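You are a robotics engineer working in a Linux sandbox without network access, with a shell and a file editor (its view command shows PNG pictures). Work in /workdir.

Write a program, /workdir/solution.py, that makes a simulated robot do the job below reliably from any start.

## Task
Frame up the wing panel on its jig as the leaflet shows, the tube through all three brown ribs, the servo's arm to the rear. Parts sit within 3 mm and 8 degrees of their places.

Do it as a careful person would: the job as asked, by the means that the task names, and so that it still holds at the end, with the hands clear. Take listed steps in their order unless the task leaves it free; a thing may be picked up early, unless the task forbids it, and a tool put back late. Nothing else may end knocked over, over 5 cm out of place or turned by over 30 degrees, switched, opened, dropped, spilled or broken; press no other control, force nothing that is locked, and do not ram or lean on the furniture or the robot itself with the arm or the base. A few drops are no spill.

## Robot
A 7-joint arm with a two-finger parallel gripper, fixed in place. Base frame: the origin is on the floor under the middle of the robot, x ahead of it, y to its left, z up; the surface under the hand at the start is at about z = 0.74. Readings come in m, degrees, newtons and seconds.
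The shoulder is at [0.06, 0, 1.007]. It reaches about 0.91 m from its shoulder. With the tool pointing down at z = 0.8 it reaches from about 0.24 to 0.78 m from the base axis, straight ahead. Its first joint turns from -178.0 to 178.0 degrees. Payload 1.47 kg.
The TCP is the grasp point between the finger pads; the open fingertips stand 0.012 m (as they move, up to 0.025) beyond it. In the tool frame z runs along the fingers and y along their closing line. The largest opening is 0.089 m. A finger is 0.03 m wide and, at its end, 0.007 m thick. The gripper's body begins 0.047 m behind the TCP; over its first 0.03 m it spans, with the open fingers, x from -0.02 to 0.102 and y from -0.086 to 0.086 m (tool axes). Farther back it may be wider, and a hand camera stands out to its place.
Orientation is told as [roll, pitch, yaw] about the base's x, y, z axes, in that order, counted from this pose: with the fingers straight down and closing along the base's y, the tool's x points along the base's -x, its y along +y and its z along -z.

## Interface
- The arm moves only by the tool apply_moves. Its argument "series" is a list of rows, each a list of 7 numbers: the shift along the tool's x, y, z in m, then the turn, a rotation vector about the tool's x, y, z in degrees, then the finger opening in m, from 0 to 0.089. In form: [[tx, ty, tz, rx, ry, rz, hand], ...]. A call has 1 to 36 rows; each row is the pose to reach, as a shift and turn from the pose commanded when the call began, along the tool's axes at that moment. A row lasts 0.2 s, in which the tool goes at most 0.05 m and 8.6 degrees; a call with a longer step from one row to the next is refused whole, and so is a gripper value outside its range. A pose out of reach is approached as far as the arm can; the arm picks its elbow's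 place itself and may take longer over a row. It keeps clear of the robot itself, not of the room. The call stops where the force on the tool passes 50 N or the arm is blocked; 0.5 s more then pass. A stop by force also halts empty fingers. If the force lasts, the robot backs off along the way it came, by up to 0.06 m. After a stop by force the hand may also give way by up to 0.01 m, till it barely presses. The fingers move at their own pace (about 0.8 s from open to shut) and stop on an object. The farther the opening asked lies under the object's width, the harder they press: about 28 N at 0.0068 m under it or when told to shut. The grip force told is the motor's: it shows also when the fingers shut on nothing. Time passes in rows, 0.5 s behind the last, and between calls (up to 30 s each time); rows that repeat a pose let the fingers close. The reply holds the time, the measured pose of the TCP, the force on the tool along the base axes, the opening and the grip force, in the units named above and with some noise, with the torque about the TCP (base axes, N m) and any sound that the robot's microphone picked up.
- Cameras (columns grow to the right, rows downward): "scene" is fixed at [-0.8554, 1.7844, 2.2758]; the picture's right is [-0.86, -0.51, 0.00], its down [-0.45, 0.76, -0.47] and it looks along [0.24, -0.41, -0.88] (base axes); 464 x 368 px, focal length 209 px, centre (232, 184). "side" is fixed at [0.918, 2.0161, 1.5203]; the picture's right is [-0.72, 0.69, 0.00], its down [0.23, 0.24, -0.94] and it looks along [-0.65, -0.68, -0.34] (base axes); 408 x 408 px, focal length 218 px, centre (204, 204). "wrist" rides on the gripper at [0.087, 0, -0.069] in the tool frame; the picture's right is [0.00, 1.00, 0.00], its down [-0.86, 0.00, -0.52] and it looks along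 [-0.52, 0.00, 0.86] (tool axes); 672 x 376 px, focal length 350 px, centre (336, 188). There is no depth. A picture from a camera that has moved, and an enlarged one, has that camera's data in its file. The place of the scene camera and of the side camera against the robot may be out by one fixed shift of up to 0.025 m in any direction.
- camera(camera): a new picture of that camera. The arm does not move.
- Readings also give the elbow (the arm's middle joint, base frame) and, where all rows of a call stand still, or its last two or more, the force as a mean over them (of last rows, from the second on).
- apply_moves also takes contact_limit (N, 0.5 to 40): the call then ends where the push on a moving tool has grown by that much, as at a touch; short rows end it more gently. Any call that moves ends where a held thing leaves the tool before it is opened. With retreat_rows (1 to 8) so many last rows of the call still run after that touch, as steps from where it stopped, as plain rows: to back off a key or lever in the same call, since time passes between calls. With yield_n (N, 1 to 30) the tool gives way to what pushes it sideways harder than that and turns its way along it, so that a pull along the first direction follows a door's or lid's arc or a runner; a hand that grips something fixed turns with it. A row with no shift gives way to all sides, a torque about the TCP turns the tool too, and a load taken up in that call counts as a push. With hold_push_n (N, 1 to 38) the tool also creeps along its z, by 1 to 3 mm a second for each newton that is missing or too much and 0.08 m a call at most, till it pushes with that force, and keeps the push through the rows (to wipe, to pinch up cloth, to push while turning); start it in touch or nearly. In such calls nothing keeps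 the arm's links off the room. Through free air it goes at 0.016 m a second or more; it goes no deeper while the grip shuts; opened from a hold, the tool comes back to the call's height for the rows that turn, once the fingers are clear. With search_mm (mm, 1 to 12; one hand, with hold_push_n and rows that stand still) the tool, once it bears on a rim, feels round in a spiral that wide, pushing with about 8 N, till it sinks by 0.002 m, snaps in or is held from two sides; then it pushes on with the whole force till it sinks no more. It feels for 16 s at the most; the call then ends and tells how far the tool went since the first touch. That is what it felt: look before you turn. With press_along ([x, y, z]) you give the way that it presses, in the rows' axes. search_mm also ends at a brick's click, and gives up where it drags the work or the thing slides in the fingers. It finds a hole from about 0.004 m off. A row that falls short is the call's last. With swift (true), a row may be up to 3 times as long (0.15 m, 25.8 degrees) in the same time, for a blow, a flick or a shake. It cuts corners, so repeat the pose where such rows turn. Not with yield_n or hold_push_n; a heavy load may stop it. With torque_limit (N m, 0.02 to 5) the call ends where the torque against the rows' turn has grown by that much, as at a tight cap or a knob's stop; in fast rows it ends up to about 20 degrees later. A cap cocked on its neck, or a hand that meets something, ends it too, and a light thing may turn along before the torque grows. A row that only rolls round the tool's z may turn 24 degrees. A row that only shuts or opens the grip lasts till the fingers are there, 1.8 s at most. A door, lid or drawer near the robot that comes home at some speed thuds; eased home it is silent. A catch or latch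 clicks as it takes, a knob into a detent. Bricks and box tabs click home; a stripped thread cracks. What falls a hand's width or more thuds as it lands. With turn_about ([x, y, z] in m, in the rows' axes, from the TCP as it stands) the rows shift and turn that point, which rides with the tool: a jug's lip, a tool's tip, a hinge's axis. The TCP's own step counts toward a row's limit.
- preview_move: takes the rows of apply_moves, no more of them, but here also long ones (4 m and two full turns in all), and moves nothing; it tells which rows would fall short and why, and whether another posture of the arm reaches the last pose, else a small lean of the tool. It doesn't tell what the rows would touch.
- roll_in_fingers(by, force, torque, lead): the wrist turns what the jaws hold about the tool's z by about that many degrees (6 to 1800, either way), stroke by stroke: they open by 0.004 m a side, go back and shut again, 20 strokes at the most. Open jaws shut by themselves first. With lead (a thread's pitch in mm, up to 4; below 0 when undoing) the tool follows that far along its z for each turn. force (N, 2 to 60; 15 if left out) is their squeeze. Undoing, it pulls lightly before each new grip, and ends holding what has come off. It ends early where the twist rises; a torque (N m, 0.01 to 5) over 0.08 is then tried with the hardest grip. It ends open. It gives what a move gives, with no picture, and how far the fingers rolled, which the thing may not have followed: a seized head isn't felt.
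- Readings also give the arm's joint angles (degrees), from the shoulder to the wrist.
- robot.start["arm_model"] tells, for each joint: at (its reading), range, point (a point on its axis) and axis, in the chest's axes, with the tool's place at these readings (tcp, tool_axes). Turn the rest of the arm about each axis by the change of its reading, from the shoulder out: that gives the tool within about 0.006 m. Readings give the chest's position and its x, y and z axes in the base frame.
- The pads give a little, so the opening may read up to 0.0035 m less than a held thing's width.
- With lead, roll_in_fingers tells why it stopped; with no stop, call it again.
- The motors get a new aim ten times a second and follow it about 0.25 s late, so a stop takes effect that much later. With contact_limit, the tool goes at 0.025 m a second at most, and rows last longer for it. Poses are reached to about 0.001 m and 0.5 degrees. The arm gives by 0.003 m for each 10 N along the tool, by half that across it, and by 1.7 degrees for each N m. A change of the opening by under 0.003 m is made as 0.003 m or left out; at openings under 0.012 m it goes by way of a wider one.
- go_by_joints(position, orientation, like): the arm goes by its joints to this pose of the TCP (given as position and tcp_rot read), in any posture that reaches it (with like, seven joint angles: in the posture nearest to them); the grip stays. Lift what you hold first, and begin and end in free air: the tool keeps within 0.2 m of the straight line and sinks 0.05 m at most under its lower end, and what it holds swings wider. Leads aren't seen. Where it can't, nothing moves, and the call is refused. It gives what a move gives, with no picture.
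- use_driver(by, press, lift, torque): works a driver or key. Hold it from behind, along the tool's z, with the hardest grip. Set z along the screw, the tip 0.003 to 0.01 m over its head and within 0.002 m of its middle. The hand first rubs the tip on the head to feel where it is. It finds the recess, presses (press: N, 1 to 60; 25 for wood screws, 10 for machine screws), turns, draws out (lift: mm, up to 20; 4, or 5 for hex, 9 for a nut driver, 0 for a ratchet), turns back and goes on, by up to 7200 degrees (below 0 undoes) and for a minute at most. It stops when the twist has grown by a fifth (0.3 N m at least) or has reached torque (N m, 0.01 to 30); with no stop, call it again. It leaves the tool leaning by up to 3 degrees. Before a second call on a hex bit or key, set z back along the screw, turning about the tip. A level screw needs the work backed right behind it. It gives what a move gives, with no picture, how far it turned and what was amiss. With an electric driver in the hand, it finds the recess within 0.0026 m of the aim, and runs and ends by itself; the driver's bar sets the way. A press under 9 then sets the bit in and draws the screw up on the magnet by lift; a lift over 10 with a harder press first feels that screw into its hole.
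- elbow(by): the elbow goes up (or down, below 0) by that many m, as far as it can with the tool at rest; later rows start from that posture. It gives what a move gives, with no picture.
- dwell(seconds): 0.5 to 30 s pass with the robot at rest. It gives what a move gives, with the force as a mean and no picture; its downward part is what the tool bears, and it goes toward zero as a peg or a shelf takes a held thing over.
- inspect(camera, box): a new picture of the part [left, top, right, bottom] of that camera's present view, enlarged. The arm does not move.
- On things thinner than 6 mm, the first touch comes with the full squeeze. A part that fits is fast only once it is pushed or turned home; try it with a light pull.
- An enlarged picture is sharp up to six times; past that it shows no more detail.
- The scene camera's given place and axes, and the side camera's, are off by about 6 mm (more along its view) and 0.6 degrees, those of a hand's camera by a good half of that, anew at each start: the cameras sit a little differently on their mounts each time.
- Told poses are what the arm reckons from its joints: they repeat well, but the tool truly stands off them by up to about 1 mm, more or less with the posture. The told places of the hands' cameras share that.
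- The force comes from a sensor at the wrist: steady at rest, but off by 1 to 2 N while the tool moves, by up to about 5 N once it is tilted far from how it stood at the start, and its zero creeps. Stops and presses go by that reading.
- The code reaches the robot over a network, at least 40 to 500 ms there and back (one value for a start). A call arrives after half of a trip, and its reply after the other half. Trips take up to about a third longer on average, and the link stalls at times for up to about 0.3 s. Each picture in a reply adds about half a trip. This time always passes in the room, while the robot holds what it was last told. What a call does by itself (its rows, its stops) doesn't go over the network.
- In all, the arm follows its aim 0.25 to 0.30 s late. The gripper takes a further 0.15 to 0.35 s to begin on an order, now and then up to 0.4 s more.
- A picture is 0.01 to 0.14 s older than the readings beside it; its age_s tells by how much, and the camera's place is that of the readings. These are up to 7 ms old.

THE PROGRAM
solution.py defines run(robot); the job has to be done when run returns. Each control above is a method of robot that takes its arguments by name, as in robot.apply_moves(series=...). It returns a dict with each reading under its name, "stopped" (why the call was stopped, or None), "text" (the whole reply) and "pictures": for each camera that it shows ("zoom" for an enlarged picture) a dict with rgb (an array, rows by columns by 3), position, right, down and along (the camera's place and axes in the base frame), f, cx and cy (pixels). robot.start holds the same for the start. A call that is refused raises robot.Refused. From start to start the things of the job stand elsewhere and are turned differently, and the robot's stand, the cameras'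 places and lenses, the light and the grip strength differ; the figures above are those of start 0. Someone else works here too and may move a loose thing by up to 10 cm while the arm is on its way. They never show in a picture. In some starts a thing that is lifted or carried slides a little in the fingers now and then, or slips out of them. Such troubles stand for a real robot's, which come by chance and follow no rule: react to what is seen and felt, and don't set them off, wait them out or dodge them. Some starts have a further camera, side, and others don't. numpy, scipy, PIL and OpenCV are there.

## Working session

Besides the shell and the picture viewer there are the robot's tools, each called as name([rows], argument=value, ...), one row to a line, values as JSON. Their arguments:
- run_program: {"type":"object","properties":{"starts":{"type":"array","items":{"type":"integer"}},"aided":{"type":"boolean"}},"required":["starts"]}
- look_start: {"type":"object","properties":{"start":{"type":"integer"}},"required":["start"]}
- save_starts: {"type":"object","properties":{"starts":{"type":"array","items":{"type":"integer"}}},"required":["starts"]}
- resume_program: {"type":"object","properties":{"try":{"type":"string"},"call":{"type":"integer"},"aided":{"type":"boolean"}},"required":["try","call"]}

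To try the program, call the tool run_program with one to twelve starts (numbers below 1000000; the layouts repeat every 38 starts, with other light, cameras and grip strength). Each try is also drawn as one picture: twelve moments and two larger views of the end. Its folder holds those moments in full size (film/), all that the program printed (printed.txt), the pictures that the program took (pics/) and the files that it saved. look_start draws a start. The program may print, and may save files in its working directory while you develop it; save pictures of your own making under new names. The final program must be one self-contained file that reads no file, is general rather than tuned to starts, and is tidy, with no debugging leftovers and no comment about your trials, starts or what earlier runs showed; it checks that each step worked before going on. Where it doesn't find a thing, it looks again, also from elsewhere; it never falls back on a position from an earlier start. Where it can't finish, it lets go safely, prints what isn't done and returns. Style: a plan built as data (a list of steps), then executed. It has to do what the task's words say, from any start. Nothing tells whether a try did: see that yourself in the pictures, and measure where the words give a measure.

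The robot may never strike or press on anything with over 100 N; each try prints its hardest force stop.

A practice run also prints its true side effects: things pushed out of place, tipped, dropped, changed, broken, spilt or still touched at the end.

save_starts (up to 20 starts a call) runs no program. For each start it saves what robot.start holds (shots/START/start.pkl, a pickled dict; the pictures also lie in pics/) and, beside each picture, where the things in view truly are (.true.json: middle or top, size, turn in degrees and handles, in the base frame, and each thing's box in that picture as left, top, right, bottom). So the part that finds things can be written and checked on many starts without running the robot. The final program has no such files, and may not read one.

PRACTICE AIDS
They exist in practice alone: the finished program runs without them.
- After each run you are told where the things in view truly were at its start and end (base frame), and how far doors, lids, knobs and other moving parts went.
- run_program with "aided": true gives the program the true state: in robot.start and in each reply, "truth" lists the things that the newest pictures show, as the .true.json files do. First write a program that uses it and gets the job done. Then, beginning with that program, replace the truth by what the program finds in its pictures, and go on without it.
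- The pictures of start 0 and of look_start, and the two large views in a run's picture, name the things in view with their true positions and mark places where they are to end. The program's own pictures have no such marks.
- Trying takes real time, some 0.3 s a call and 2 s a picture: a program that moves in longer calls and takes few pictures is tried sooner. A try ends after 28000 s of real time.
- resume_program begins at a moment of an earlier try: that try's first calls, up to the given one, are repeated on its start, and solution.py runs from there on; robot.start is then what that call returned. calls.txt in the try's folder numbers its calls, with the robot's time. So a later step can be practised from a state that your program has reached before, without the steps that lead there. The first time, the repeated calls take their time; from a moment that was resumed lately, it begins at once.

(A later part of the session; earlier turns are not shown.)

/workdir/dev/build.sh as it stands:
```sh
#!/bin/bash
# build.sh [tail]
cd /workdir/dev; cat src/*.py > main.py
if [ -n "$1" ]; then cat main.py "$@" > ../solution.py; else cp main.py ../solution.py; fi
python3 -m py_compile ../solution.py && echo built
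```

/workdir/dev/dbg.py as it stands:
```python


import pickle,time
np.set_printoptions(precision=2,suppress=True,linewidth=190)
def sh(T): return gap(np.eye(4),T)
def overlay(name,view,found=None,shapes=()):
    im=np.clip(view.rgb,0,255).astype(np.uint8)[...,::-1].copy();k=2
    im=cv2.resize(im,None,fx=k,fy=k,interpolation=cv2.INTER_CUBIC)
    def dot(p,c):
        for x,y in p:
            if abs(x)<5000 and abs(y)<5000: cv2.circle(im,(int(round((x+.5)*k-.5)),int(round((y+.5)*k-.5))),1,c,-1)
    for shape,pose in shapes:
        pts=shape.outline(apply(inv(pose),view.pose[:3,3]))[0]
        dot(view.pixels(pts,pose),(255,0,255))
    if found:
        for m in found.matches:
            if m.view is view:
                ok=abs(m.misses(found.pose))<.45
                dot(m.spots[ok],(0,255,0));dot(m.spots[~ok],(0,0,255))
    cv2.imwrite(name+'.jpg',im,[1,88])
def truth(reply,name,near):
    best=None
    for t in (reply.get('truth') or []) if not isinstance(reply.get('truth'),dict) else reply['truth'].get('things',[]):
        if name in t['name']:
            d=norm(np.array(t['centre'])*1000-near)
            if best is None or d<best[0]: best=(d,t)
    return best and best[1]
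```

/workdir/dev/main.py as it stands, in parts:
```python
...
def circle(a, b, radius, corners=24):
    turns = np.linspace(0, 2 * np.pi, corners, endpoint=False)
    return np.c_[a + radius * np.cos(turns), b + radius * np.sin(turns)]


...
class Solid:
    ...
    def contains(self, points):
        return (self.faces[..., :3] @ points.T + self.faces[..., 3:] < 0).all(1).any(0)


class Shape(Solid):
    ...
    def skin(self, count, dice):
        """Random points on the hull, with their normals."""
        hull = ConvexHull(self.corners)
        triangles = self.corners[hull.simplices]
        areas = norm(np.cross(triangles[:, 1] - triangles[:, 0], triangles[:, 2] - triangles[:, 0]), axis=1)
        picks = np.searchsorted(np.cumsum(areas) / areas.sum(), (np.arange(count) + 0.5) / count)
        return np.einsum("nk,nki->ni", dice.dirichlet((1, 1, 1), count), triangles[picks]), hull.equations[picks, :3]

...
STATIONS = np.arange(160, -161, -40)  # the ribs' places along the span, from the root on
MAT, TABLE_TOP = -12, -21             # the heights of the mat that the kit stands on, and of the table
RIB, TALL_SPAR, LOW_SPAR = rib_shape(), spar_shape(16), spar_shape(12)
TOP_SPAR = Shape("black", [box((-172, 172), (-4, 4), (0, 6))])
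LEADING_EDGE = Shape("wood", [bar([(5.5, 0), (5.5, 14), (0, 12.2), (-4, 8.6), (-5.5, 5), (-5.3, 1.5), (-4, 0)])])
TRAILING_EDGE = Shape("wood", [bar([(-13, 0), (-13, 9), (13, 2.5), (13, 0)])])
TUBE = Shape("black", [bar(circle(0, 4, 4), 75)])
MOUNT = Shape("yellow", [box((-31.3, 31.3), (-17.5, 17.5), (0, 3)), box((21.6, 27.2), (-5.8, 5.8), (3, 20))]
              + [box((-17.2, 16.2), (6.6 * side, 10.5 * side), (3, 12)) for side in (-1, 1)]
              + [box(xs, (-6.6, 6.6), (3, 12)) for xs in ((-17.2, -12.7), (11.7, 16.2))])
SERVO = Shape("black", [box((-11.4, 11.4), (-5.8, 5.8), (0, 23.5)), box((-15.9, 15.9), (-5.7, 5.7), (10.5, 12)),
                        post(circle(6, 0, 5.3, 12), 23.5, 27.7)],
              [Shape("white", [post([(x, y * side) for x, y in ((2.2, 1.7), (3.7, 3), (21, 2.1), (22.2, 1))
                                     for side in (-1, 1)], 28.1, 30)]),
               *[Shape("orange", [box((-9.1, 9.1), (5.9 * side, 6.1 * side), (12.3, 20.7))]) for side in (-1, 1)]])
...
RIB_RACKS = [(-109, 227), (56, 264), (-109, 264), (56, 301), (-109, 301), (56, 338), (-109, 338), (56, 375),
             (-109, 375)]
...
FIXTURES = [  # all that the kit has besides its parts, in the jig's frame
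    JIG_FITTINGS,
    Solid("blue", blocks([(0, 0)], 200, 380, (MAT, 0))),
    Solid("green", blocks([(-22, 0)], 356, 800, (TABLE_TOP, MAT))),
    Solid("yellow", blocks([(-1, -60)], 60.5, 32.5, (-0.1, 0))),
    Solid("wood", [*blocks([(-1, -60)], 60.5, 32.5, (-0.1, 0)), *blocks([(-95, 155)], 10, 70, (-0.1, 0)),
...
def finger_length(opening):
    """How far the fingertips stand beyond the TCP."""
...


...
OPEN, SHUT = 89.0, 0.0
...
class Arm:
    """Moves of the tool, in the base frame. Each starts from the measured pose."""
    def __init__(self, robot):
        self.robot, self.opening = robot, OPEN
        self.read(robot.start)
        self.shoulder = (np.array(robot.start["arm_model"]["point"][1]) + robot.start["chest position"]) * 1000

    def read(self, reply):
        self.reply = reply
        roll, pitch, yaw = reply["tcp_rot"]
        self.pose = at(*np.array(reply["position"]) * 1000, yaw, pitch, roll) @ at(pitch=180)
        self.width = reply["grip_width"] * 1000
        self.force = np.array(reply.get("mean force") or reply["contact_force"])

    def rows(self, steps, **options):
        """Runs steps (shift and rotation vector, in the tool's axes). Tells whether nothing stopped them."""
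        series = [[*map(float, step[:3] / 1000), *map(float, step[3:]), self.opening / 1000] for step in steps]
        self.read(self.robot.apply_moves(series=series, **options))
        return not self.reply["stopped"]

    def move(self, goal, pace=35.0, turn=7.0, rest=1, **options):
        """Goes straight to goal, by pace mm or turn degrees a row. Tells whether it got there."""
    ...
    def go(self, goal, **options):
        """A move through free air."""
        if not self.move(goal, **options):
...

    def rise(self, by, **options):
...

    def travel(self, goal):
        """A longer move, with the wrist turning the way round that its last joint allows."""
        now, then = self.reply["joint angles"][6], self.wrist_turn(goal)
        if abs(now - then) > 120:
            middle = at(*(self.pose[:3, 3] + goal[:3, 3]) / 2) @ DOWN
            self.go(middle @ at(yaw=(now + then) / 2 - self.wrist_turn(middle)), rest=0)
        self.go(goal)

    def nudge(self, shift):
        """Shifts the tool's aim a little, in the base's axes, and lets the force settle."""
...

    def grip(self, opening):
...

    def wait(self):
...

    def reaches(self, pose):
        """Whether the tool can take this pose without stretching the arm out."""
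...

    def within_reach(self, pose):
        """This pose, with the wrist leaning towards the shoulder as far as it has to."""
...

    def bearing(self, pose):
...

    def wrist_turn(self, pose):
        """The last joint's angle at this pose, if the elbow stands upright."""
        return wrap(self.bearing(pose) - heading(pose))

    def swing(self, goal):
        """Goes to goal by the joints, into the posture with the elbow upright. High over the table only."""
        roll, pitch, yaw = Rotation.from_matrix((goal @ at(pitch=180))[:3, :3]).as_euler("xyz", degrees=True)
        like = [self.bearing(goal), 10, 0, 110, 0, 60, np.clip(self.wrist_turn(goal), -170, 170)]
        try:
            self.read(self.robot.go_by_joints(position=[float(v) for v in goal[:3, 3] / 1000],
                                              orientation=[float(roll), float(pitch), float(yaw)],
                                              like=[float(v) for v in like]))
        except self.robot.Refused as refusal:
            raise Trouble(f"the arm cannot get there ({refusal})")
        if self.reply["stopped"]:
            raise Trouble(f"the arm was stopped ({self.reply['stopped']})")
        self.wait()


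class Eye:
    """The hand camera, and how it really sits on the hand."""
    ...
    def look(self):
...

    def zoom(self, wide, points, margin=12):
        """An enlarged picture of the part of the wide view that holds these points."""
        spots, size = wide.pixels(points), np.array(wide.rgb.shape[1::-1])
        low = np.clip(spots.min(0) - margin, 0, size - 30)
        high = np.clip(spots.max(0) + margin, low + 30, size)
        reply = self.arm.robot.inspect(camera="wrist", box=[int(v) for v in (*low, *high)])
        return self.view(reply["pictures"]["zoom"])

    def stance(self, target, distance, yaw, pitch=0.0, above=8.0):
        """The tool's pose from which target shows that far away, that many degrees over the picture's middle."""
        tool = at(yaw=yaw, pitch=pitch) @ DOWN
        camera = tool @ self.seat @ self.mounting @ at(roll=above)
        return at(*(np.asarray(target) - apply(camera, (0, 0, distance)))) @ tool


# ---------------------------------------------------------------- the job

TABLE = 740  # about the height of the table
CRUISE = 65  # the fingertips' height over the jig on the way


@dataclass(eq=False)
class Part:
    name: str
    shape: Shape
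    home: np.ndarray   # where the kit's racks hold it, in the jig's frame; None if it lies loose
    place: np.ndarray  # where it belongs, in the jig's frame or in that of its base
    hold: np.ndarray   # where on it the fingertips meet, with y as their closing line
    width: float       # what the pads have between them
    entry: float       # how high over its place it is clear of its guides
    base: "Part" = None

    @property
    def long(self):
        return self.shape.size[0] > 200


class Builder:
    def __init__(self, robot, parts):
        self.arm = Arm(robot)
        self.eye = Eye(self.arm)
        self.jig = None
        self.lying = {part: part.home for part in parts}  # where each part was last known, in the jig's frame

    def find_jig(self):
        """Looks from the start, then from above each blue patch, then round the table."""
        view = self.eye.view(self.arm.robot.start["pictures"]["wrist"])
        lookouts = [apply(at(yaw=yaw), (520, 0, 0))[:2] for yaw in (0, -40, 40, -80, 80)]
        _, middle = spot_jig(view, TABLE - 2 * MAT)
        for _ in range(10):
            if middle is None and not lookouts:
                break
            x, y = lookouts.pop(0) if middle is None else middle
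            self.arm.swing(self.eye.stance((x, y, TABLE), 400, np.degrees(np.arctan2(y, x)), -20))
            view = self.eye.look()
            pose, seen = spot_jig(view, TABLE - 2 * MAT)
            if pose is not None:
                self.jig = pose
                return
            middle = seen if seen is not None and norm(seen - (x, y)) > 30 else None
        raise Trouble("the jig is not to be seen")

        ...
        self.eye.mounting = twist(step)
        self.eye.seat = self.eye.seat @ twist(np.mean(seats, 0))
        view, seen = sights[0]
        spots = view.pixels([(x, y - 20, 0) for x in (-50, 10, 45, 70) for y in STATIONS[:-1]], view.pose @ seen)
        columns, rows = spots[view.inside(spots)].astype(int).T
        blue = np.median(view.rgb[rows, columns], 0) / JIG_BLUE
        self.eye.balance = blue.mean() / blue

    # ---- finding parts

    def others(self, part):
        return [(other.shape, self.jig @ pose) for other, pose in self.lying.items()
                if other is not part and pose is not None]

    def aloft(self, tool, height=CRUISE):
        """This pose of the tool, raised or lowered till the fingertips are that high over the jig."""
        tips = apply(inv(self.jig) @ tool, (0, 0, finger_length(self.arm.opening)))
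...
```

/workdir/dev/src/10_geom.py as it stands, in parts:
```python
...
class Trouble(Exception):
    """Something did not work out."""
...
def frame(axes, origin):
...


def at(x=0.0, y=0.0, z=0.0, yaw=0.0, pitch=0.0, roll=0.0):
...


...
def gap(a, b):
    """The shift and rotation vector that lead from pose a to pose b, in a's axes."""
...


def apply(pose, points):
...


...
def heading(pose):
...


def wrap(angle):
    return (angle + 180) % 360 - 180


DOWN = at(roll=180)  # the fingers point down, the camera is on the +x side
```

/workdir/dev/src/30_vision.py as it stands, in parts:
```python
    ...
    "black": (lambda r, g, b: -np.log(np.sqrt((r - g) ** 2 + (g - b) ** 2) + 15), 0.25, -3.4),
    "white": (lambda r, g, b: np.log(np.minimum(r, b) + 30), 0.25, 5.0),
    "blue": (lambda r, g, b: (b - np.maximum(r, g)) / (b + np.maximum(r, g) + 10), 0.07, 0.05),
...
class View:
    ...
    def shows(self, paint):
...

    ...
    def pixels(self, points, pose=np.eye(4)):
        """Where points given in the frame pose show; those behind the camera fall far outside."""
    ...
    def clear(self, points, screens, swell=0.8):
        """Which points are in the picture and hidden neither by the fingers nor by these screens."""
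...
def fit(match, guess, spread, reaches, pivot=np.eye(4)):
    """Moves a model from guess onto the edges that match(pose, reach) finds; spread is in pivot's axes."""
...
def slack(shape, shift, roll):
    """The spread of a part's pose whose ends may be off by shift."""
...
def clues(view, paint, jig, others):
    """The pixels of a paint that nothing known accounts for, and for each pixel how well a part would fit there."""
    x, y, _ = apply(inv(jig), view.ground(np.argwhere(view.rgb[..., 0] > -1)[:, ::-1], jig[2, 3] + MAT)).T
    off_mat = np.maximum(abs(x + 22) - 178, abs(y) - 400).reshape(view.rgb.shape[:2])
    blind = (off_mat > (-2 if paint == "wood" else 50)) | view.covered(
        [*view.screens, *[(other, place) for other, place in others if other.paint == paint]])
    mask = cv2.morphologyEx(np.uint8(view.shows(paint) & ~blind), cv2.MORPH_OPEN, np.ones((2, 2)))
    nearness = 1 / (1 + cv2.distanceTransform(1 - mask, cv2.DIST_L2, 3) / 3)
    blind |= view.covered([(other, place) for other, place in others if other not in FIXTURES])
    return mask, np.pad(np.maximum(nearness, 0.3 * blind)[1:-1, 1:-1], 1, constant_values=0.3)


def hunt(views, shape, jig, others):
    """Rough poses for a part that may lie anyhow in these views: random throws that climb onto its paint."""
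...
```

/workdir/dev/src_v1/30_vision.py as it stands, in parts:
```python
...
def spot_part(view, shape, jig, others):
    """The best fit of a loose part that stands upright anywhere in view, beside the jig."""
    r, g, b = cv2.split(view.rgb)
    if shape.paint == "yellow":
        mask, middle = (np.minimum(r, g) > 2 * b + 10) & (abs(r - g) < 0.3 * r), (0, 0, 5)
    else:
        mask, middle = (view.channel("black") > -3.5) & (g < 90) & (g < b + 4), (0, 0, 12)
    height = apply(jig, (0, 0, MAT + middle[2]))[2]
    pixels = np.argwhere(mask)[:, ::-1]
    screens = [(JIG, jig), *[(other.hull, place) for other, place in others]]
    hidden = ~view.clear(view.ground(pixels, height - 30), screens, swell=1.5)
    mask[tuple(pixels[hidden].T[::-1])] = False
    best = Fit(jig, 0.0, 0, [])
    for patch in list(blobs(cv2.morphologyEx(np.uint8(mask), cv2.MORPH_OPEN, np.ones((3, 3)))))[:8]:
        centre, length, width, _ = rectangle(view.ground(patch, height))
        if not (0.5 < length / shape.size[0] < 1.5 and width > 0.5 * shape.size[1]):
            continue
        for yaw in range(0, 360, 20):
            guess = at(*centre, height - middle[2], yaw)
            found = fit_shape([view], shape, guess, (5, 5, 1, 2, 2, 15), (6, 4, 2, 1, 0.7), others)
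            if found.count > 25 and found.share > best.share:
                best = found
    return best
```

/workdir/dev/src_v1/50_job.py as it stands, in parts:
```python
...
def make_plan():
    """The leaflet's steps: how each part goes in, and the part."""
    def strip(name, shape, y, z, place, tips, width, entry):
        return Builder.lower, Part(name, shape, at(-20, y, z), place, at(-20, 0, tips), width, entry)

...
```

View /tmp/m.png

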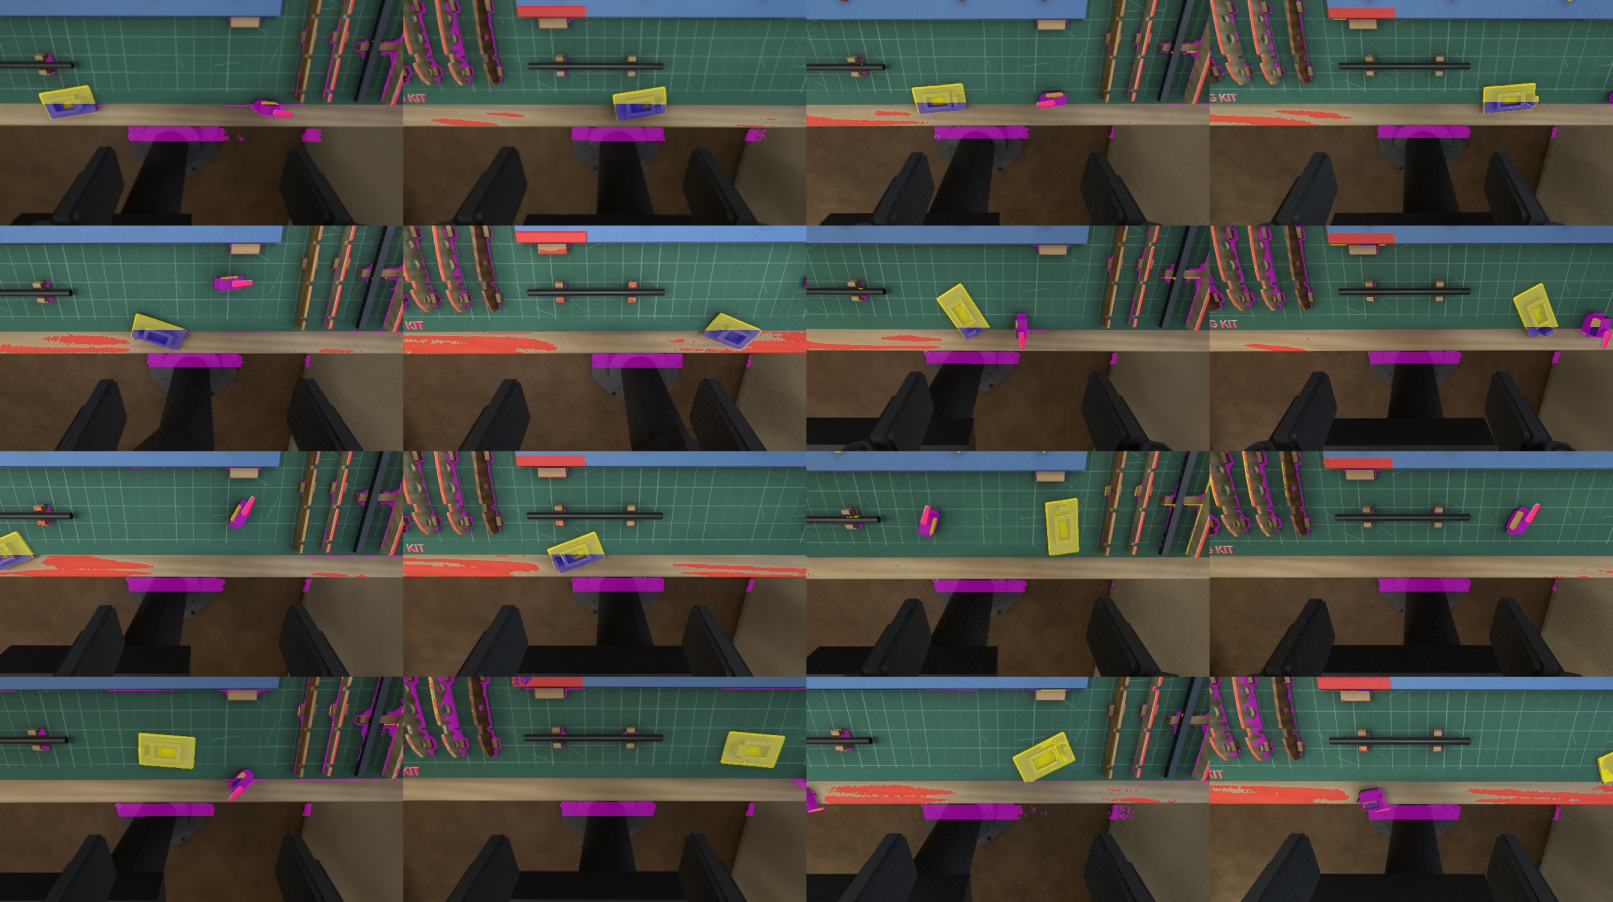

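```bash
cd /workdir/dev; python3 - <<'E'
p='src/30_vision.py';s=open(p).read()
s=s.replace('''"white": (lambda r, g, b: np.log(np.minimum(r, b) + 30), 0.25, 5.0),''','''"white": (lambda r, g, b: np.log((2 * np.minimum(r, b) - np.maximum(r, b)).clip(0) + 30), 0.25, 4.8),''')
s=s.replace('''cv2.MORPH_OPEN, np.ones((2, 2)))
    nearness''','''cv2.MORPH_OPEN, np.ones((3, 3)))
    nearness''')
open(p,'w').write(s)

p='src/40_arm.py';s=open(p).read()
s=s.replace('''        self.robot, self.opening = robot, OPEN
''','''        self.robot, self.opening, self.zero = robot, OPEN, np.zeros(6)
''')
s=s.replace('''        self.force = np.array(reply.get("mean force") or reply["contact_force"])
''','''        self.load = np.r_[reply.get("mean force") or reply["contact_force"], reply["moment"]]

    def tare(self):
        self.zero = self.load
''')
s=s.replace('''        self.read(self.robot.apply_moves(series=series, **options))
        return not''','''        self.read(self.robot.apply_moves(series=series, **options))
        if self.opening == SHUT and self.width < 1.2:
            raise Trouble("it is not between the fingers")
        return not''')
s=s.replace('''    def travel(self, goal):''','''    def travel(self, goal, **options):''').replace('''self.wrist_turn(middle)), rest=0)
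        self.go(goal)''','''self.wrist_turn(middle)), rest=0, **options)
        self.go(goal, **options)''')
a=s.index('    def zoom(');b=s.index('    def stance(')
s=s[:a]+s[b:]
a=s.index('    def wrist_turn(');b=s.index('    def swing(')
s=s[:a]+'''    def wrist_turn(self, pose):
        """The last joint's angle at this pose, if the elbow stands upright."""
        return wrap(self.bearing(pose) - heading(pose))

'''+s[b:]
open(p,'w').write(s)

p='src/50_job.py';s=open(p).read()
a=s.index('    def find_jig');b=s.index('    # ---- finding parts')
mid=s[a:b]
s='''

# ---------------------------------------------------------------- the job

TABLE = 740         # about the height of the table in the base frame
FRONT = (-165, -10)  # the middle of the free strip of the mat, where the loose parts lie
TRIES = 5


@dataclass(eq=False)
class Part:
    name: str
    shape: Shape
    home: np.ndarray     # where the kit's racks hold it, in the jig's frame; None if it has no rack of its own
    place: np.ndarray    # where it belongs, in the jig's frame or in that of its base
    holds: list          # where on it the fingertips may meet, with y as their closing line; the best first
    width: float         # what the pads have between them
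    way: list = ()       # the poses, relative to its place, by which it comes down to its guides
    feelers: list = ()   # the offsets at which it is offered to them
    base: "Part" = None

    @property
    def long(self):
        return self.shape.size[0] > 200

    @property
    def loose(self):
        return self.shape in (MOUNT, SERVO)


class Builder:
    def __init__(self, robot, parts):
        self.arm = Arm(robot)
        self.eye = Eye(self.arm)
        self.jig = None
        self.lying = {part: part.home for part in parts}  # where each part was last known, in the jig's frame
        self.held = None                                  # the pose of the held part in the tool's frame

    # ---- getting to know the bench

'''+mid+'''    def sort_ribs(self):
        """Tells the brown ribs in the racks from the pale ones."""
        racks = [at(*rack, MAT) for rack in RIB_RACKS]
        points, _ = RIB.skin(200, np.random.default_rng(0))
        tints = [[] for _ in racks]
        for spots in ([(-100, 300), (30, 300)], [(-100, 230), (30, 230)], [(-100, 360), (30, 360)]):
            for view in self.overlook(spots):
                for tint, rack in zip(tints, racks):
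                    seen = apply(self.jig @ rack, points)
                    columns, rows = np.int32(view.pixels(seen[view.clear(seen, [])]).round()).T
                    r, g, _ = view.rgb[rows, columns].T
                    tint += list((g / (r + 1))[view.shows("wood")[rows, columns]])
            paleness = np.array([np.median(tint) if len(tint) > 30 else np.nan for tint in tints])
            ranked = np.sort(paleness)
            if np.isfinite(ranked[-1]) and ranked[3] - ranked[2] > 0.08:
                for tone, slots in (("brown", paleness <= ranked[2]), ("pale", paleness > ranked[2])):
                    ribs = [part for part in self.lying if part.name.startswith(tone)]
                    self.lying.update(zip(ribs, np.array(racks)[slots]))
                return
        raise Trouble("the racks do not show three brown ribs and six pale ones")

    # ---- getting about

    def others(self, part):
        """The (solid, pose) of all that is known to be on the bench besides this part."""
        return [(fixture, self.jig) for fixture in FIXTURES] + [
            (coat, self.jig @ pose) for other, pose in self.lying.items() if other is not part and pose is not None
            for coat in other.shape.coats]

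    def headroom(self, part=None):
        """A height over the jig that is well clear of all but this part."""
        tops = [apply(pose, coat.corners)[:, 2].max() for other, pose in self.lying.items()
                if other is not part and pose is not None for coat in other.shape.coats]
        return max(20, *tops) + 16

    def aloft(self, tool, height):
        """This pose of the tool, raised or lowered till the fingertips are that high over the jig."""
        tips = apply(inv(self.jig) @ tool, (0, 0, finger_length(self.arm.opening)))
        return at(z=height - tips[2]) @ tool

    def cruise(self, tool, height=None, **options):
        """Goes up, over and down to this pose of the tool, with the fingertips at least that high on the way."""
        height = height or max(48, self.headroom())
        if self.aloft(self.arm.pose, height)[2, 3] > self.arm.pose[2, 3] + 3:
            self.arm.go(self.aloft(self.arm.pose, height), pace=12, rest=0)
        if self.aloft(tool, height)[2, 3] > tool[2, 3] + 3:
            self.arm.travel(self.aloft(tool, height), **options)
            self.arm.go(tool, pace=12)
        else:
            self.arm.travel(tool, **options)

    def carry(self, part, pose):
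        """Lifts the held part and carries it gently to over this pose."""
        height = self.headroom(part) + part.holds[0][2, 3]
        self.arm.rise(12, pace=4, rest=0)
        self.cruise(self.aloft(pose @ inv(self.held), height), height, pace=12, turn=4)

    # ---- finding parts

    def overlook(self, spots):
        """Wide pictures from over these spots."""
        views = []
        for spot in spots:
            stance = self.eye.stance(apply(self.jig, (*spot, MAT)), 240, heading(self.jig), -12, above=10)
            self.cruise(self.arm.within_reach(stance), 90)
            views.append(self.eye.look())
        return views

    def survey(self, part, pose):
        """Close pictures of a part from either side."""
        spot = pose @ at(*part.shape.middle)
        yaw = heading(spot) if not part.loose else heading(self.jig)
        yaw += 180 * (abs(self.arm.wrist_turn(at(*spot[:3, 3], yaw) @ DOWN)) > 120)
        reach = {True: [(-220, -40), (-220, 40), (0, 40), (0, -40)], False: [(-10, -40), (-10, 40)]}[part.long]
        if part.shape is TUBE:
            reach = [(-60, -40), (-60, 40), (10, 40)]
        views = []
        for x, y in reach:
            tool = self.aloft(at(*spot[:3, 3], yaw) @ at(x, y) @ DOWN, max(48, self.headroom()))
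            self.cruise(self.arm.within_reach(tool))
            views.append(self.eye.look())
        return views

    def measure(self, part, guesses):
        """Fits a part in close pictures, from the best of these guesses. Gives its pose, or None."""
        shape, others = part.shape, self.others(part)
        self.lying[part] = inv(self.jig) @ guesses[0]
        views = self.survey(part, guesses[0])
        found = max((fit_shape(views, shape, guess, slack(shape, 2.5, 0.01 if shape is TUBE else 4), (4, 2, 1, 0.7),
                               others, at(*shape.middle)) for guess in guesses), key=lambda found: found.worth)
        if found.share < 0.55 or found.count < 30:
            return None
        self.lying[part] = inv(fit_jig(views, self.jig, [*others, (shape, found.pose)]).pose) @ found.pose
        return found.pose

    def search(self, part):
        """Looks for a part round where it was last known, then farther afield, then all over the mat."""
        shape, others, last = part.shape, self.others(part), self.lying[part]
        near = np.array(FRONT if last is None else last[:2, 3])
        flip = at(*shape.middle) @ at(yaw=180) @ at(*-shape.middle)
        views = []
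        for spots in (near + [(-35, -80), (35, -80), (35, 80), (-35, 80)],
                      near + [(-90, 170), (-90, 0), (-90, -170), (90, -170), (90, 0), (90, 170)],
                      [(-140, -300), (50, -300), (50, -100), (-140, -100), (-140, 100), (50, 100), (50, 300), (-140, 300)]):
            views = self.overlook(np.clip(spots, (-220, -380), (90, 380)))
            poses = [pose for pose in hunt(views, shape, self.jig, others)
                     if part.loose or pose[:3, 0] @ (self.jig @ last)[:3, 0] > 0]
            fits = [fit_shape(views, shape, pose, slack(shape, 4, 12), (4, 2, 1, 0.7), others, at(*shape.middle))
                    for pose in poses]
            best = max(fits, key=lambda found: found.worth, default=None)
            if best and best.share > 0.4:
                guess = unrolled(best.pose, shape.middle) if shape is TUBE else best.pose
                pose = self.measure(part, [guess, guess @ flip] if part.loose else [guess])
                if pose is not None:
                    return pose
        raise Trouble("it is not to be seen")

    def locate(self, part):
        pose = None if self.lying[part] is None else self.measure(part, [self.jig @ self.lying[part]])
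        return self.search(part) if pose is None else pose

    def place_of(self, part):
        if part.base is None:
            return part.place
        base = self.lying[part.base]
        return at(*base[:2, 3], 0, heading(base)) @ part.place

    def error(self, part):
        """How far a part lies from its place, at its worst corner."""
        corners = part.shape.corners
        return norm(apply(self.lying[part], corners) - apply(self.place_of(part), corners), axis=1).max()

    # ---- taking parts

    def clashes(self, part, tool, opening):
        """How many points of the open fingers would be inside something else."""
        points = np.array(list(product(np.linspace(-15, 15, 13), np.r_[-7.5:0.1:2.5] - opening / 2,
                                       finger_length(part.width) - np.r_[0:30:5])))
        points = np.vstack([points, points * (1, -1, 1)])
        return sum(other.contains(apply(inv(place) @ tool, points)).sum() for other, place in self.others(part))

    def hand(self, part, pose, hold, lean):
        """The tool's pose for this hold on a part, and the part's pose in the tool's frame."""
        spot = pose @ hold
        if abs(roll_of(spot)) < 6:
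            spot = unrolled(spot)
        if part.loose and abs(spot[2, 0]) < 0.07:
            spot = at(*spot[:3, 3], heading(spot), 0, roll_of(spot))
        hand = at(z=15 * abs(np.sin(np.radians(lean))), pitch=-lean) @ DOWN @ at(z=-finger_length(part.width))
        return spot @ hand, inv(hold @ hand)

    def grasp(self, part, pose, then):
        """The hold, lean and opening that suit a part at this pose, which is to go to the pose then."""
        options = []
        for (rank, hold), lift, room in product(enumerate(part.holds), (0, 3.5, 7), (11, 5)):
            hold = hold @ at(z=lift)
            leans = (lean for lean in range(30) if self.arm.reaches(at(z=60) @ self.hand(part, pose, hold, lean)[0]))
            lean = next(leans, 0)
            tool, held = self.hand(part, pose, hold, lean)
            turn = max(abs(self.arm.wrist_turn(tool)), abs(self.arm.wrist_turn(then @ inv(held))))
            cost = 5 * self.clashes(part, tool, part.width + room) + rank + 2 * lift - room / 2 + max(turn - 120, 0) / 5
            options.append((cost, hold, lean, part.width + room))
        return min(options, key=lambda option: option[0])[1:]

    def take(self, part, pose, hold, lean, opening):
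        """Shuts the fingers on a part, after a last look from just over it."""
        arm, shape = self.arm, part.shape
        arm.opening = opening
        self.cruise(self.hand(part, pose, hold, lean)[0] @ at(z=-25))
        last = fit_shape([self.eye.look()], shape, pose, (0.05 if part.long else 1, 1, 0.05, 0.05, 0.05, 1),
                         (2, 1, 0.7), self.others(part))
        if last.share < 0.4:
            raise Trouble("it is not where it was")
        tool, held = self.hand(part, last.pose, hold, lean)
        if arm.move(tool @ at(z=-6), pace=5, contact_limit=6):
            arm.move(tool, pace=2, contact_limit=6)
        x, _, z, _, pitch, _ = gap(arm.pose, tool)
        if z > 2.5:
            raise Trouble("the fingers met something on the way down")
        arm.grip(SHUT)
        arm.wait()
        if abs(arm.width - part.width) > 1.5:
            raise Trouble("the fingers did not get hold of it")
        self.held = at(x, 0, z, pitch=pitch) @ held

    # ---- putting parts in

    def sight(self, part):
        """Carries the held part to beside its place and sees both from there. Gives the place in the base frame."""
        aside = at(y=45 if part.shape is MOUNT else 15)
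        self.carry(part, self.jig @ self.place_of(part) @ aside)
        self.arm.wait()
        self.arm.tare()
        view, others = self.eye.look(), self.others(part)
        spread = (0.5 if part.loose else 0.01, 0.7, 0.01, 0.01, 0.01, 0.5)
        found = fit_shape([view], part.shape, view.tool @ self.held, spread, (2, 1, 0.7), others, part.holds[0])
        self.held = inv(view.tool) @ found.pose
        return fit_jig([view], self.jig, [*others, (part.shape, found.pose)]).pose @ self.place_of(part)

    def sink(self, part, pose):
        """Lowers the held part to pose, giving way sideways, till something bears it. Tells how high it stays."""
        arm, goal, span = self.arm, (pose @ inv(self.held))[:3, 3], pose[:2, 0]
        for _ in range(40):
            left, push = goal - arm.pose[:3, 3], arm.load - arm.zero
            if push[2] > 5 + 3 * (left[2] < -2) or left[2] > 3:
                break
            aside = 0.15 * push[:2] if norm(push[:3]) > 1 else 0.6 * left[:2]
            prop = span @ (-push[4], push[3])
            if part.long and abs(prop) > 0.15 and left[2] < -6.5:
                goal[:2] -= 0.8 * np.sign(prop) * span
                arm.nudge((*(0.15 * push[:2] - 0.8 * np.sign(prop) * span), -0.7))
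            else:
                arm.nudge((*aside, -2 if push[2] < 3 else -1.2))
        arm.nudge(push[:3] * (0.15, 0.15, 0.5))
        return -left[2]

    def lower(self, part):
        """Sets the held part down into its guides, feeling about for them where it rests on their rim."""
        arm, place = self.arm, self.sight(part)
        arm.go(at(z=(arm.pose @ self.held)[2, 3] - place[2, 3]) @ place @ inv(self.held), pace=8, rest=0)
        for offset in part.feelers:
            aim = place @ at(*offset)
            if all(arm.move(aim @ stop @ inv(self.held), pace=4, turn=4, rest=2, contact_limit=5) for stop in part.way):
                arm.tare()
            if self.sink(part, aim) < 2.5:
                return
            if offset is not part.feelers[-1]:
                arm.rise(2)
        if part.loose:
            raise Trouble("it does not go into its place")

    def thread(self, part):
        """Pushes the held tube through the root ribs, feeling about for a hole where its tip meets a rib."""
        arm, outside = self.arm, at(-104)
        depth, *aside = apply(inv(part.place) @ self.lying[part], (75, 0, 0)) - (75, 0, 0)
        if norm(aside) < 4 and depth > -100:
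            place = arm.pose @ self.held @ inv(self.lying[part]) @ part.place
        else:
            place = self.sight(part)
            start = place @ outside @ inv(self.held)
            arm.go(at(z=arm.pose[2, 3] - start[2, 3]) @ start, pace=12, rest=0)
            if not arm.move(place @ outside @ at(-6) @ inv(self.held), pace=5, contact_limit=5):
                raise Trouble("it met something on the way down")
            arm.go(start, pace=2)
        for offset in part.feelers:
            line = place @ at(0, *offset)
            depth = (inv(line) @ arm.pose @ self.held)[0, 3]
            for back in (2, 1):
                arm.go(line @ at(depth - back) @ inv(self.held), pace=2, rest=0)
            if arm.move(line @ inv(self.held), pace=2, contact_limit=5):
                return
        arm.go(place @ outside @ at(-4) @ inv(self.held), pace=4)
        raise Trouble("it does not go through the ribs")

    def set_down(self, part, pose):
        """Puts the held part down where it needs no guiding."""
        self.carry(part, self.jig @ pose)
        self.arm.wait()
        self.arm.tare()
        self.arm.move(at(z=3) @ self.jig @ pose @ inv(self.held), pace=4, rest=2, contact_limit=4)
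        self.sink(part, self.jig @ pose)

    def let_go(self, part):
        """Opens the fingers and lifts them away. The part counts as lying where they left it."""
        arm = self.arm
        if self.held is not None:
            self.lying[part] = inv(self.jig) @ arm.pose @ self.held
            self.held = None
        if arm.opening == SHUT:
            arm.grip(arm.width + 7 if arm.width > 1.2 else 2)
        arm.go(arm.pose @ at(z=-25), pace=6, rest=0)

    def recover(self, part):
        """Frees the hand after a mishap: what it still holds goes back to where it came from."""
        if self.held is not None and self.arm.width > 1.2:
            try:
                self.set_down(part, self.lying[part])
            except Trouble as trouble:
                print(f"{part.name}: {trouble}")
        self.let_go(part)

    def install(self, part, put):
        """Puts a part in its place and looks at it there, again and again till it sits."""
        for tries in range(TRIES + 1):
            pose = self.locate(part)
            if self.error(part) < (2.2 if tries < TRIES else 3):
                return
            if tries == TRIES:
                raise Trouble("it does not sit in its place")
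            try:
                if abs(roll_of(pose)) > 40:
                    raise Trouble("it has fallen over")
                self.take(part, pose, *self.grasp(part, pose, self.jig @ self.place_of(part)))
                put(self, part)
                self.let_go(part)
            except Trouble as trouble:
                print(f"{part.name}: {trouble}")
                self.recover(part)

    def withdraw(self):
        self.cruise(self.aloft(self.jig @ at(-120) @ DOWN, 160), 90)
        self.arm.grip(OPEN)


def make_plan():
    """The steps in the leaflet's order: a name, a method of the Builder, and its arguments."""
    def cross(*steps):
        return [(0, 0), *[offset for step in steps for offset in circle(0, 0, step, 4)], (0, 0)]

    def strip(name, shape, y, z, place, tips, width, entry, bias=0.0):
        holds = [at(x, 0, tips) for x in (-20, 20, -60, 60, -100, 100)]
        way = [at(0, bias, entry + 3), at(0, bias, entry + 1)]
        return Part(name, shape, at(-20, y, z), place, holds, width, way, cross(0.8, 1.6)), Builder.lower

    def rib(tone, station):
        holds = [at(x, 0, 8) for x in (3, -8, 14)]
        return Part(f"{tone} rib at {station} mm", RIB, None, at(-4, station), holds, 3, [at(z=19), at(z=17)],
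                    cross(0.8)), Builder.lower

    tube = Part("tube", TUBE, at(-150, 110, -4, -90), at(-14, 140, 7.5, -90), [at(-62)], 8,
                feelers=[(0, 0), *circle(0, 0, 0.8, 6), *circle(0, 0, 1.6, 10)])
    mount = Part("servo mount", MOUNT, None, at(-1, -60), [at(24.4, 0, 14, yaw) for yaw in (90, -90)], 5.6,
                 [at(0, -0.75, 36, roll=-30), at(0, -0.75, 17, roll=-30), at(z=11, roll=-10), at(z=5)],
                 [(0, 0), (0, 1.2), (0, -1.2), (1.2, 0), (-1.2, 0)])
    servo = Part("servo", SERVO, None, at(-0.5, 0, 3), [at(0, 0, 13, yaw) for yaw in (0, 180)], 12,
                 [at(z=13), at(z=11)], [*cross(0.8), *circle(0, 0, 1.4, 8)], base=mount)
    parts = [
        strip("tall spar", TALL_SPAR, -226, MAT, at(-36, 0, 0, -90), 3, 3, 11),
        strip("low spar", LOW_SPAR, -260, MAT, at(34, 0, 0, -90), 3, 3, 11),
        *[rib("pale", station) for station in STATIONS[:2:-1]],
        *[rib("brown", station) for station in STATIONS[2::-1]],
        (tube, Builder.thread),
        (mount, Builder.lower),
        (servo, Builder.lower),
        strip("trailing edge", TRAILING_EDGE, -374, -2, at(71.2, 0, 0, -90), -2.7, 26, 12, 0.6),
        strip("leading edge", LEADING_EDGE, -328, -2, at(-71.7, 0, 0, -90), 1, 11, 16, -0.6),
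        strip("top spar", TOP_SPAR, -294, -2, at(-36, 0, 19, -90), -1, 8, 7),
    ]
    return [("find the jig", Builder.find_jig, ()),
            ("measure the jig", Builder.calibrate, ()),
            ("sort the ribs", Builder.sort_ribs, ()),
            *[(f"put in the {part.name}", Builder.install, (part, put)) for part, put in parts],
            ("clear the hand", Builder.withdraw, ())]


def run(robot):
    plan = make_plan()
    builder = Builder(robot, [arguments[0] for _, _, arguments in plan if arguments])
    for done, (name, action, arguments) in enumerate(plan):
        try:
            action(builder, *arguments)
        except (Trouble, robot.Refused) as trouble:
            print(f"Could not {name}: {trouble}.")
            print("Not done:", "; ".join(step[0] for step in plan[done:]))
            return
    print("The wing panel is framed up.")
'''
open(p,'w').write(s)
p='src/10_geom.py';s=open(p).read()
s=s.replace('''def wrap(angle):''','''def roll_of(pose):
    return np.degrees(np.arctan2(pose[2, 1], pose[2, 2]))


def unrolled(pose, about=(0, 0, 0)):
    """This pose, turned round its x axis through a point of its own till its y axis is level."""
    return pose @ at(*about, roll=-roll_of(pose)) @ inv(at(*about))


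def wrap(angle):''');open(p,'w').write(s)
E
cat > trace.py <<'E'


import sys,traceback
LAST={}
def jp(T):
    T=inv(LAST['b'].jig)@T;return np.r_[T[:3,3],Rotation.from_matrix(T[:3,:3]).as_euler('xyz',degrees=True)]
def instrument(robot,save=False):
    def wrapc(f):
        def g(**k):
            r=f(**k);LAST['r']=r;LAST['n']=LAST.get('n',0)+1;return r
        return g
    robot.camera=wrapc(robot.camera)
    G=globals()
    fs=G['fit_shape'];fj=G['fit_jig']
    def caller():
        f=sys._getframe(2)
        while f.f_code.co_name.startswith('<'): f=f.f_back
        return f.f_code.co_name
    def fit_shape(views,shape,guess,*a,**k):
        f=fs(views,shape,guess,*a,**k);who=caller()
        if who=='search':
            if f.share>.4: print(f'   fit[{who}] {f.share:.2f} {f.count}',jp(f.pose))
        else:
            print(f'   fit[{who}] n{LAST["n"]} {f.share:.2f} {f.count}',gap(guess,f.pose),tr(shape,f.pose))
            if save or f.share<.62:
                for i,v in enumerate(views): overlay(f"v{LAST['n']:03d}_{who}_{i}",v,f,[(shape,f.pose)])
        return f
    def fit_jig(views,guess,*a,**k):
        f=fj(views,guess,*a,**k);who=caller()
        if who=='sight': print(f'   jig[{who}] {f.share:.2f} {f.count}',gap(guess,f.pose))
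        return f
    G['fit_shape']=fit_shape;G['fit_jig']=fit_jig
    rows=Arm.rows
    def rows2(self,steps,**o):
        ok=False
        try:
            ok=rows(self,steps,**o)
            return ok
        finally:
            if (not ok or sys._getframe(1).f_code.co_name=='nudge' or o) and LAST['b'].jig is not None:
                B=LAST['b'];T=self.pose@at(z=finger_length(self.width)) if B.held is None else self.pose@B.held
                print('   ','tips' if B.held is None else 'part','c' if o else ' ',jp(T)[:3],'F',self.load-self.zero,'w %.1f'%self.width,(self.reply['stopped'] or '')[:60])
    Arm.rows=rows2
    def spy(name,after):
        f=getattr(Builder,name)
        def g(self,*a,**k):
            r=f(self,*a,**k);after(self,r,*a);return r
        setattr(Builder,name,g)
    init=Builder.__init__
    def init2(self,*a):
        LAST['b']=self;init(self,*a)
    Builder.__init__=init2
    spy('calibrate',lambda b,r:print('JIG',sh(b.jig),sh(b.eye.mounting),b.eye.balance))
    spy('sort_ribs',lambda b,r:print('BROWN',[b.lying[p][:2,3] for p in b.lying if 'brown' in p.name]))
    spy('locate',lambda b,r,p:print('   AT %s t %.0f err %.1f'%(p.name,b.arm.reply['time'],b.error(p)),jp(b.jig@b.lying[p]),gap(b.place_of(p),b.lying[p]) if b.error(p)<8 else ''))
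    spy('grasp',lambda b,r,*a:print('   GRASP',r[0][:3,3],'yaw %.0f'%heading(r[0]),r[1:]))
    spy('sink',lambda b,r,*a:print('   SINK %.1f'%r))
    spy('install',lambda b,r,p,_:print('DONE',p.name,'t %.0f'%b.arm.reply['time'],'real %.0f'%(time.time()-LAST['t0'])))
    LAST['t0']=time.time()
def tr(shape,pose):
    nm={id(RIB):'rib',id(TALL_SPAR):'tall',id(LOW_SPAR):'low',id(TOP_SPAR):'top spar',id(LEADING_EDGE):'leading',id(TRAILING_EDGE):'trailing',id(TUBE):'tube',id(MOUNT):'mount',id(SERVO):'wing servo'}[id(shape)]
    c=np.vstack([x.corners for x in shape.coats]);mid=apply(pose,(c.min(0)+c.max(0))/2)
    t=truth(LAST['r'],nm,mid)
    return '' if not t else f"T-m {(np.array(t['centre'])*1000-mid).round(1)} yaw {t['yaw']} tilt {t['tilt']}"
class Tee:
    def __init__(s): s.f=open('log.txt','w',buffering=1);s.line=''
    def write(s,t):
        s.f.write(t);s.line+=t
        if s.line.endswith('\n'):
            if not s.line.startswith((' ','DONE','JIG','BROWN')): sys.__stdout__.write(s.line)
            s.line=''
    def flush(s): pass
run0=run
def run(robot):
    sys.stdout=Tee();instrument(robot)
    try: (globals().get('test') or run0)(robot)
    except Exception: print(traceback.format_exc())
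    sys.stdout=sys.__stdout__
E
./build.sh dbg.py trace.py; python3 -c "
exec(open('main.py').read());print([s[0] for s in make_plan()])"
```

```text
built
['find the jig', 'measure the jig', 'sort the ribs', 'put in the tall spar', 'put in the low spar', 'put in the pale rib at -160 mm', 'put in the pale rib at -120 mm', 'put in the pale rib at -80 mm', 'put in the pale rib at -40 mm', 'put in the pale rib at 0 mm', 'put in the pale rib at 40 mm', 'put in the brown rib at 80 mm', 'put in the brown rib at 120 mm', 'put in the brown rib at 160 mm', 'put in the tube', 'put in the servo mount', 'put in the servo', 'put in the trailing edge', 'put in the leading edge', 'put in the top spar', 'clear the hand']
```

```bash
cd /workdir/dev; python3 - <<'E'
p='src/50_job.py';s=open(p).read()
s=s.replace('''arm.grip(arm.width + 7 if arm.width > 1.2 else 2)''','''arm.grip(max(arm.width + 7, 12))''')
s=s.replace('''self.set_down(part, self.lying[part])''','''self.set_down(part, self.lying[part] if part.home is None else part.home)''')
s=s.replace('''        for offset in part.feelers:
            aim = place @ at(*offset)
''','''        for tries, offset in enumerate(part.feelers):
            aim = place @ at(*offset)
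            if tries:
                arm.rise(2)
''').replace('''            if offset is not part.feelers[-1]:
                arm.rise(2)
''','')
s=s.replace('width, entry, bias=0.0):','width, entry):').replace('way = [at(0, bias, entry + 3), at(0, bias, entry + 1)]','way = [at(z=entry + 3), at(z=entry + 1)]')
s=s.replace('at(71.2, 0, 0, -90), -2.7, 26, 12, 0.6)','at(71.6, 0, 0, -90), -2.7, 26, 12)').replace('at(-71.7, 0, 0, -90), 1, 11, 16, -0.6)','at(-72.1, 0, 0, -90), 1, 11, 16)')
s=s.replace('''            if self.sink(part, aim) < 2.5:''','''            if self.sink(part, aim) < 2.5 - min(part.holds[0][2, 3], 0):''')
open(p,'w').write(s)
E
./build.sh dbg.py trace.py
```

```text
built
```

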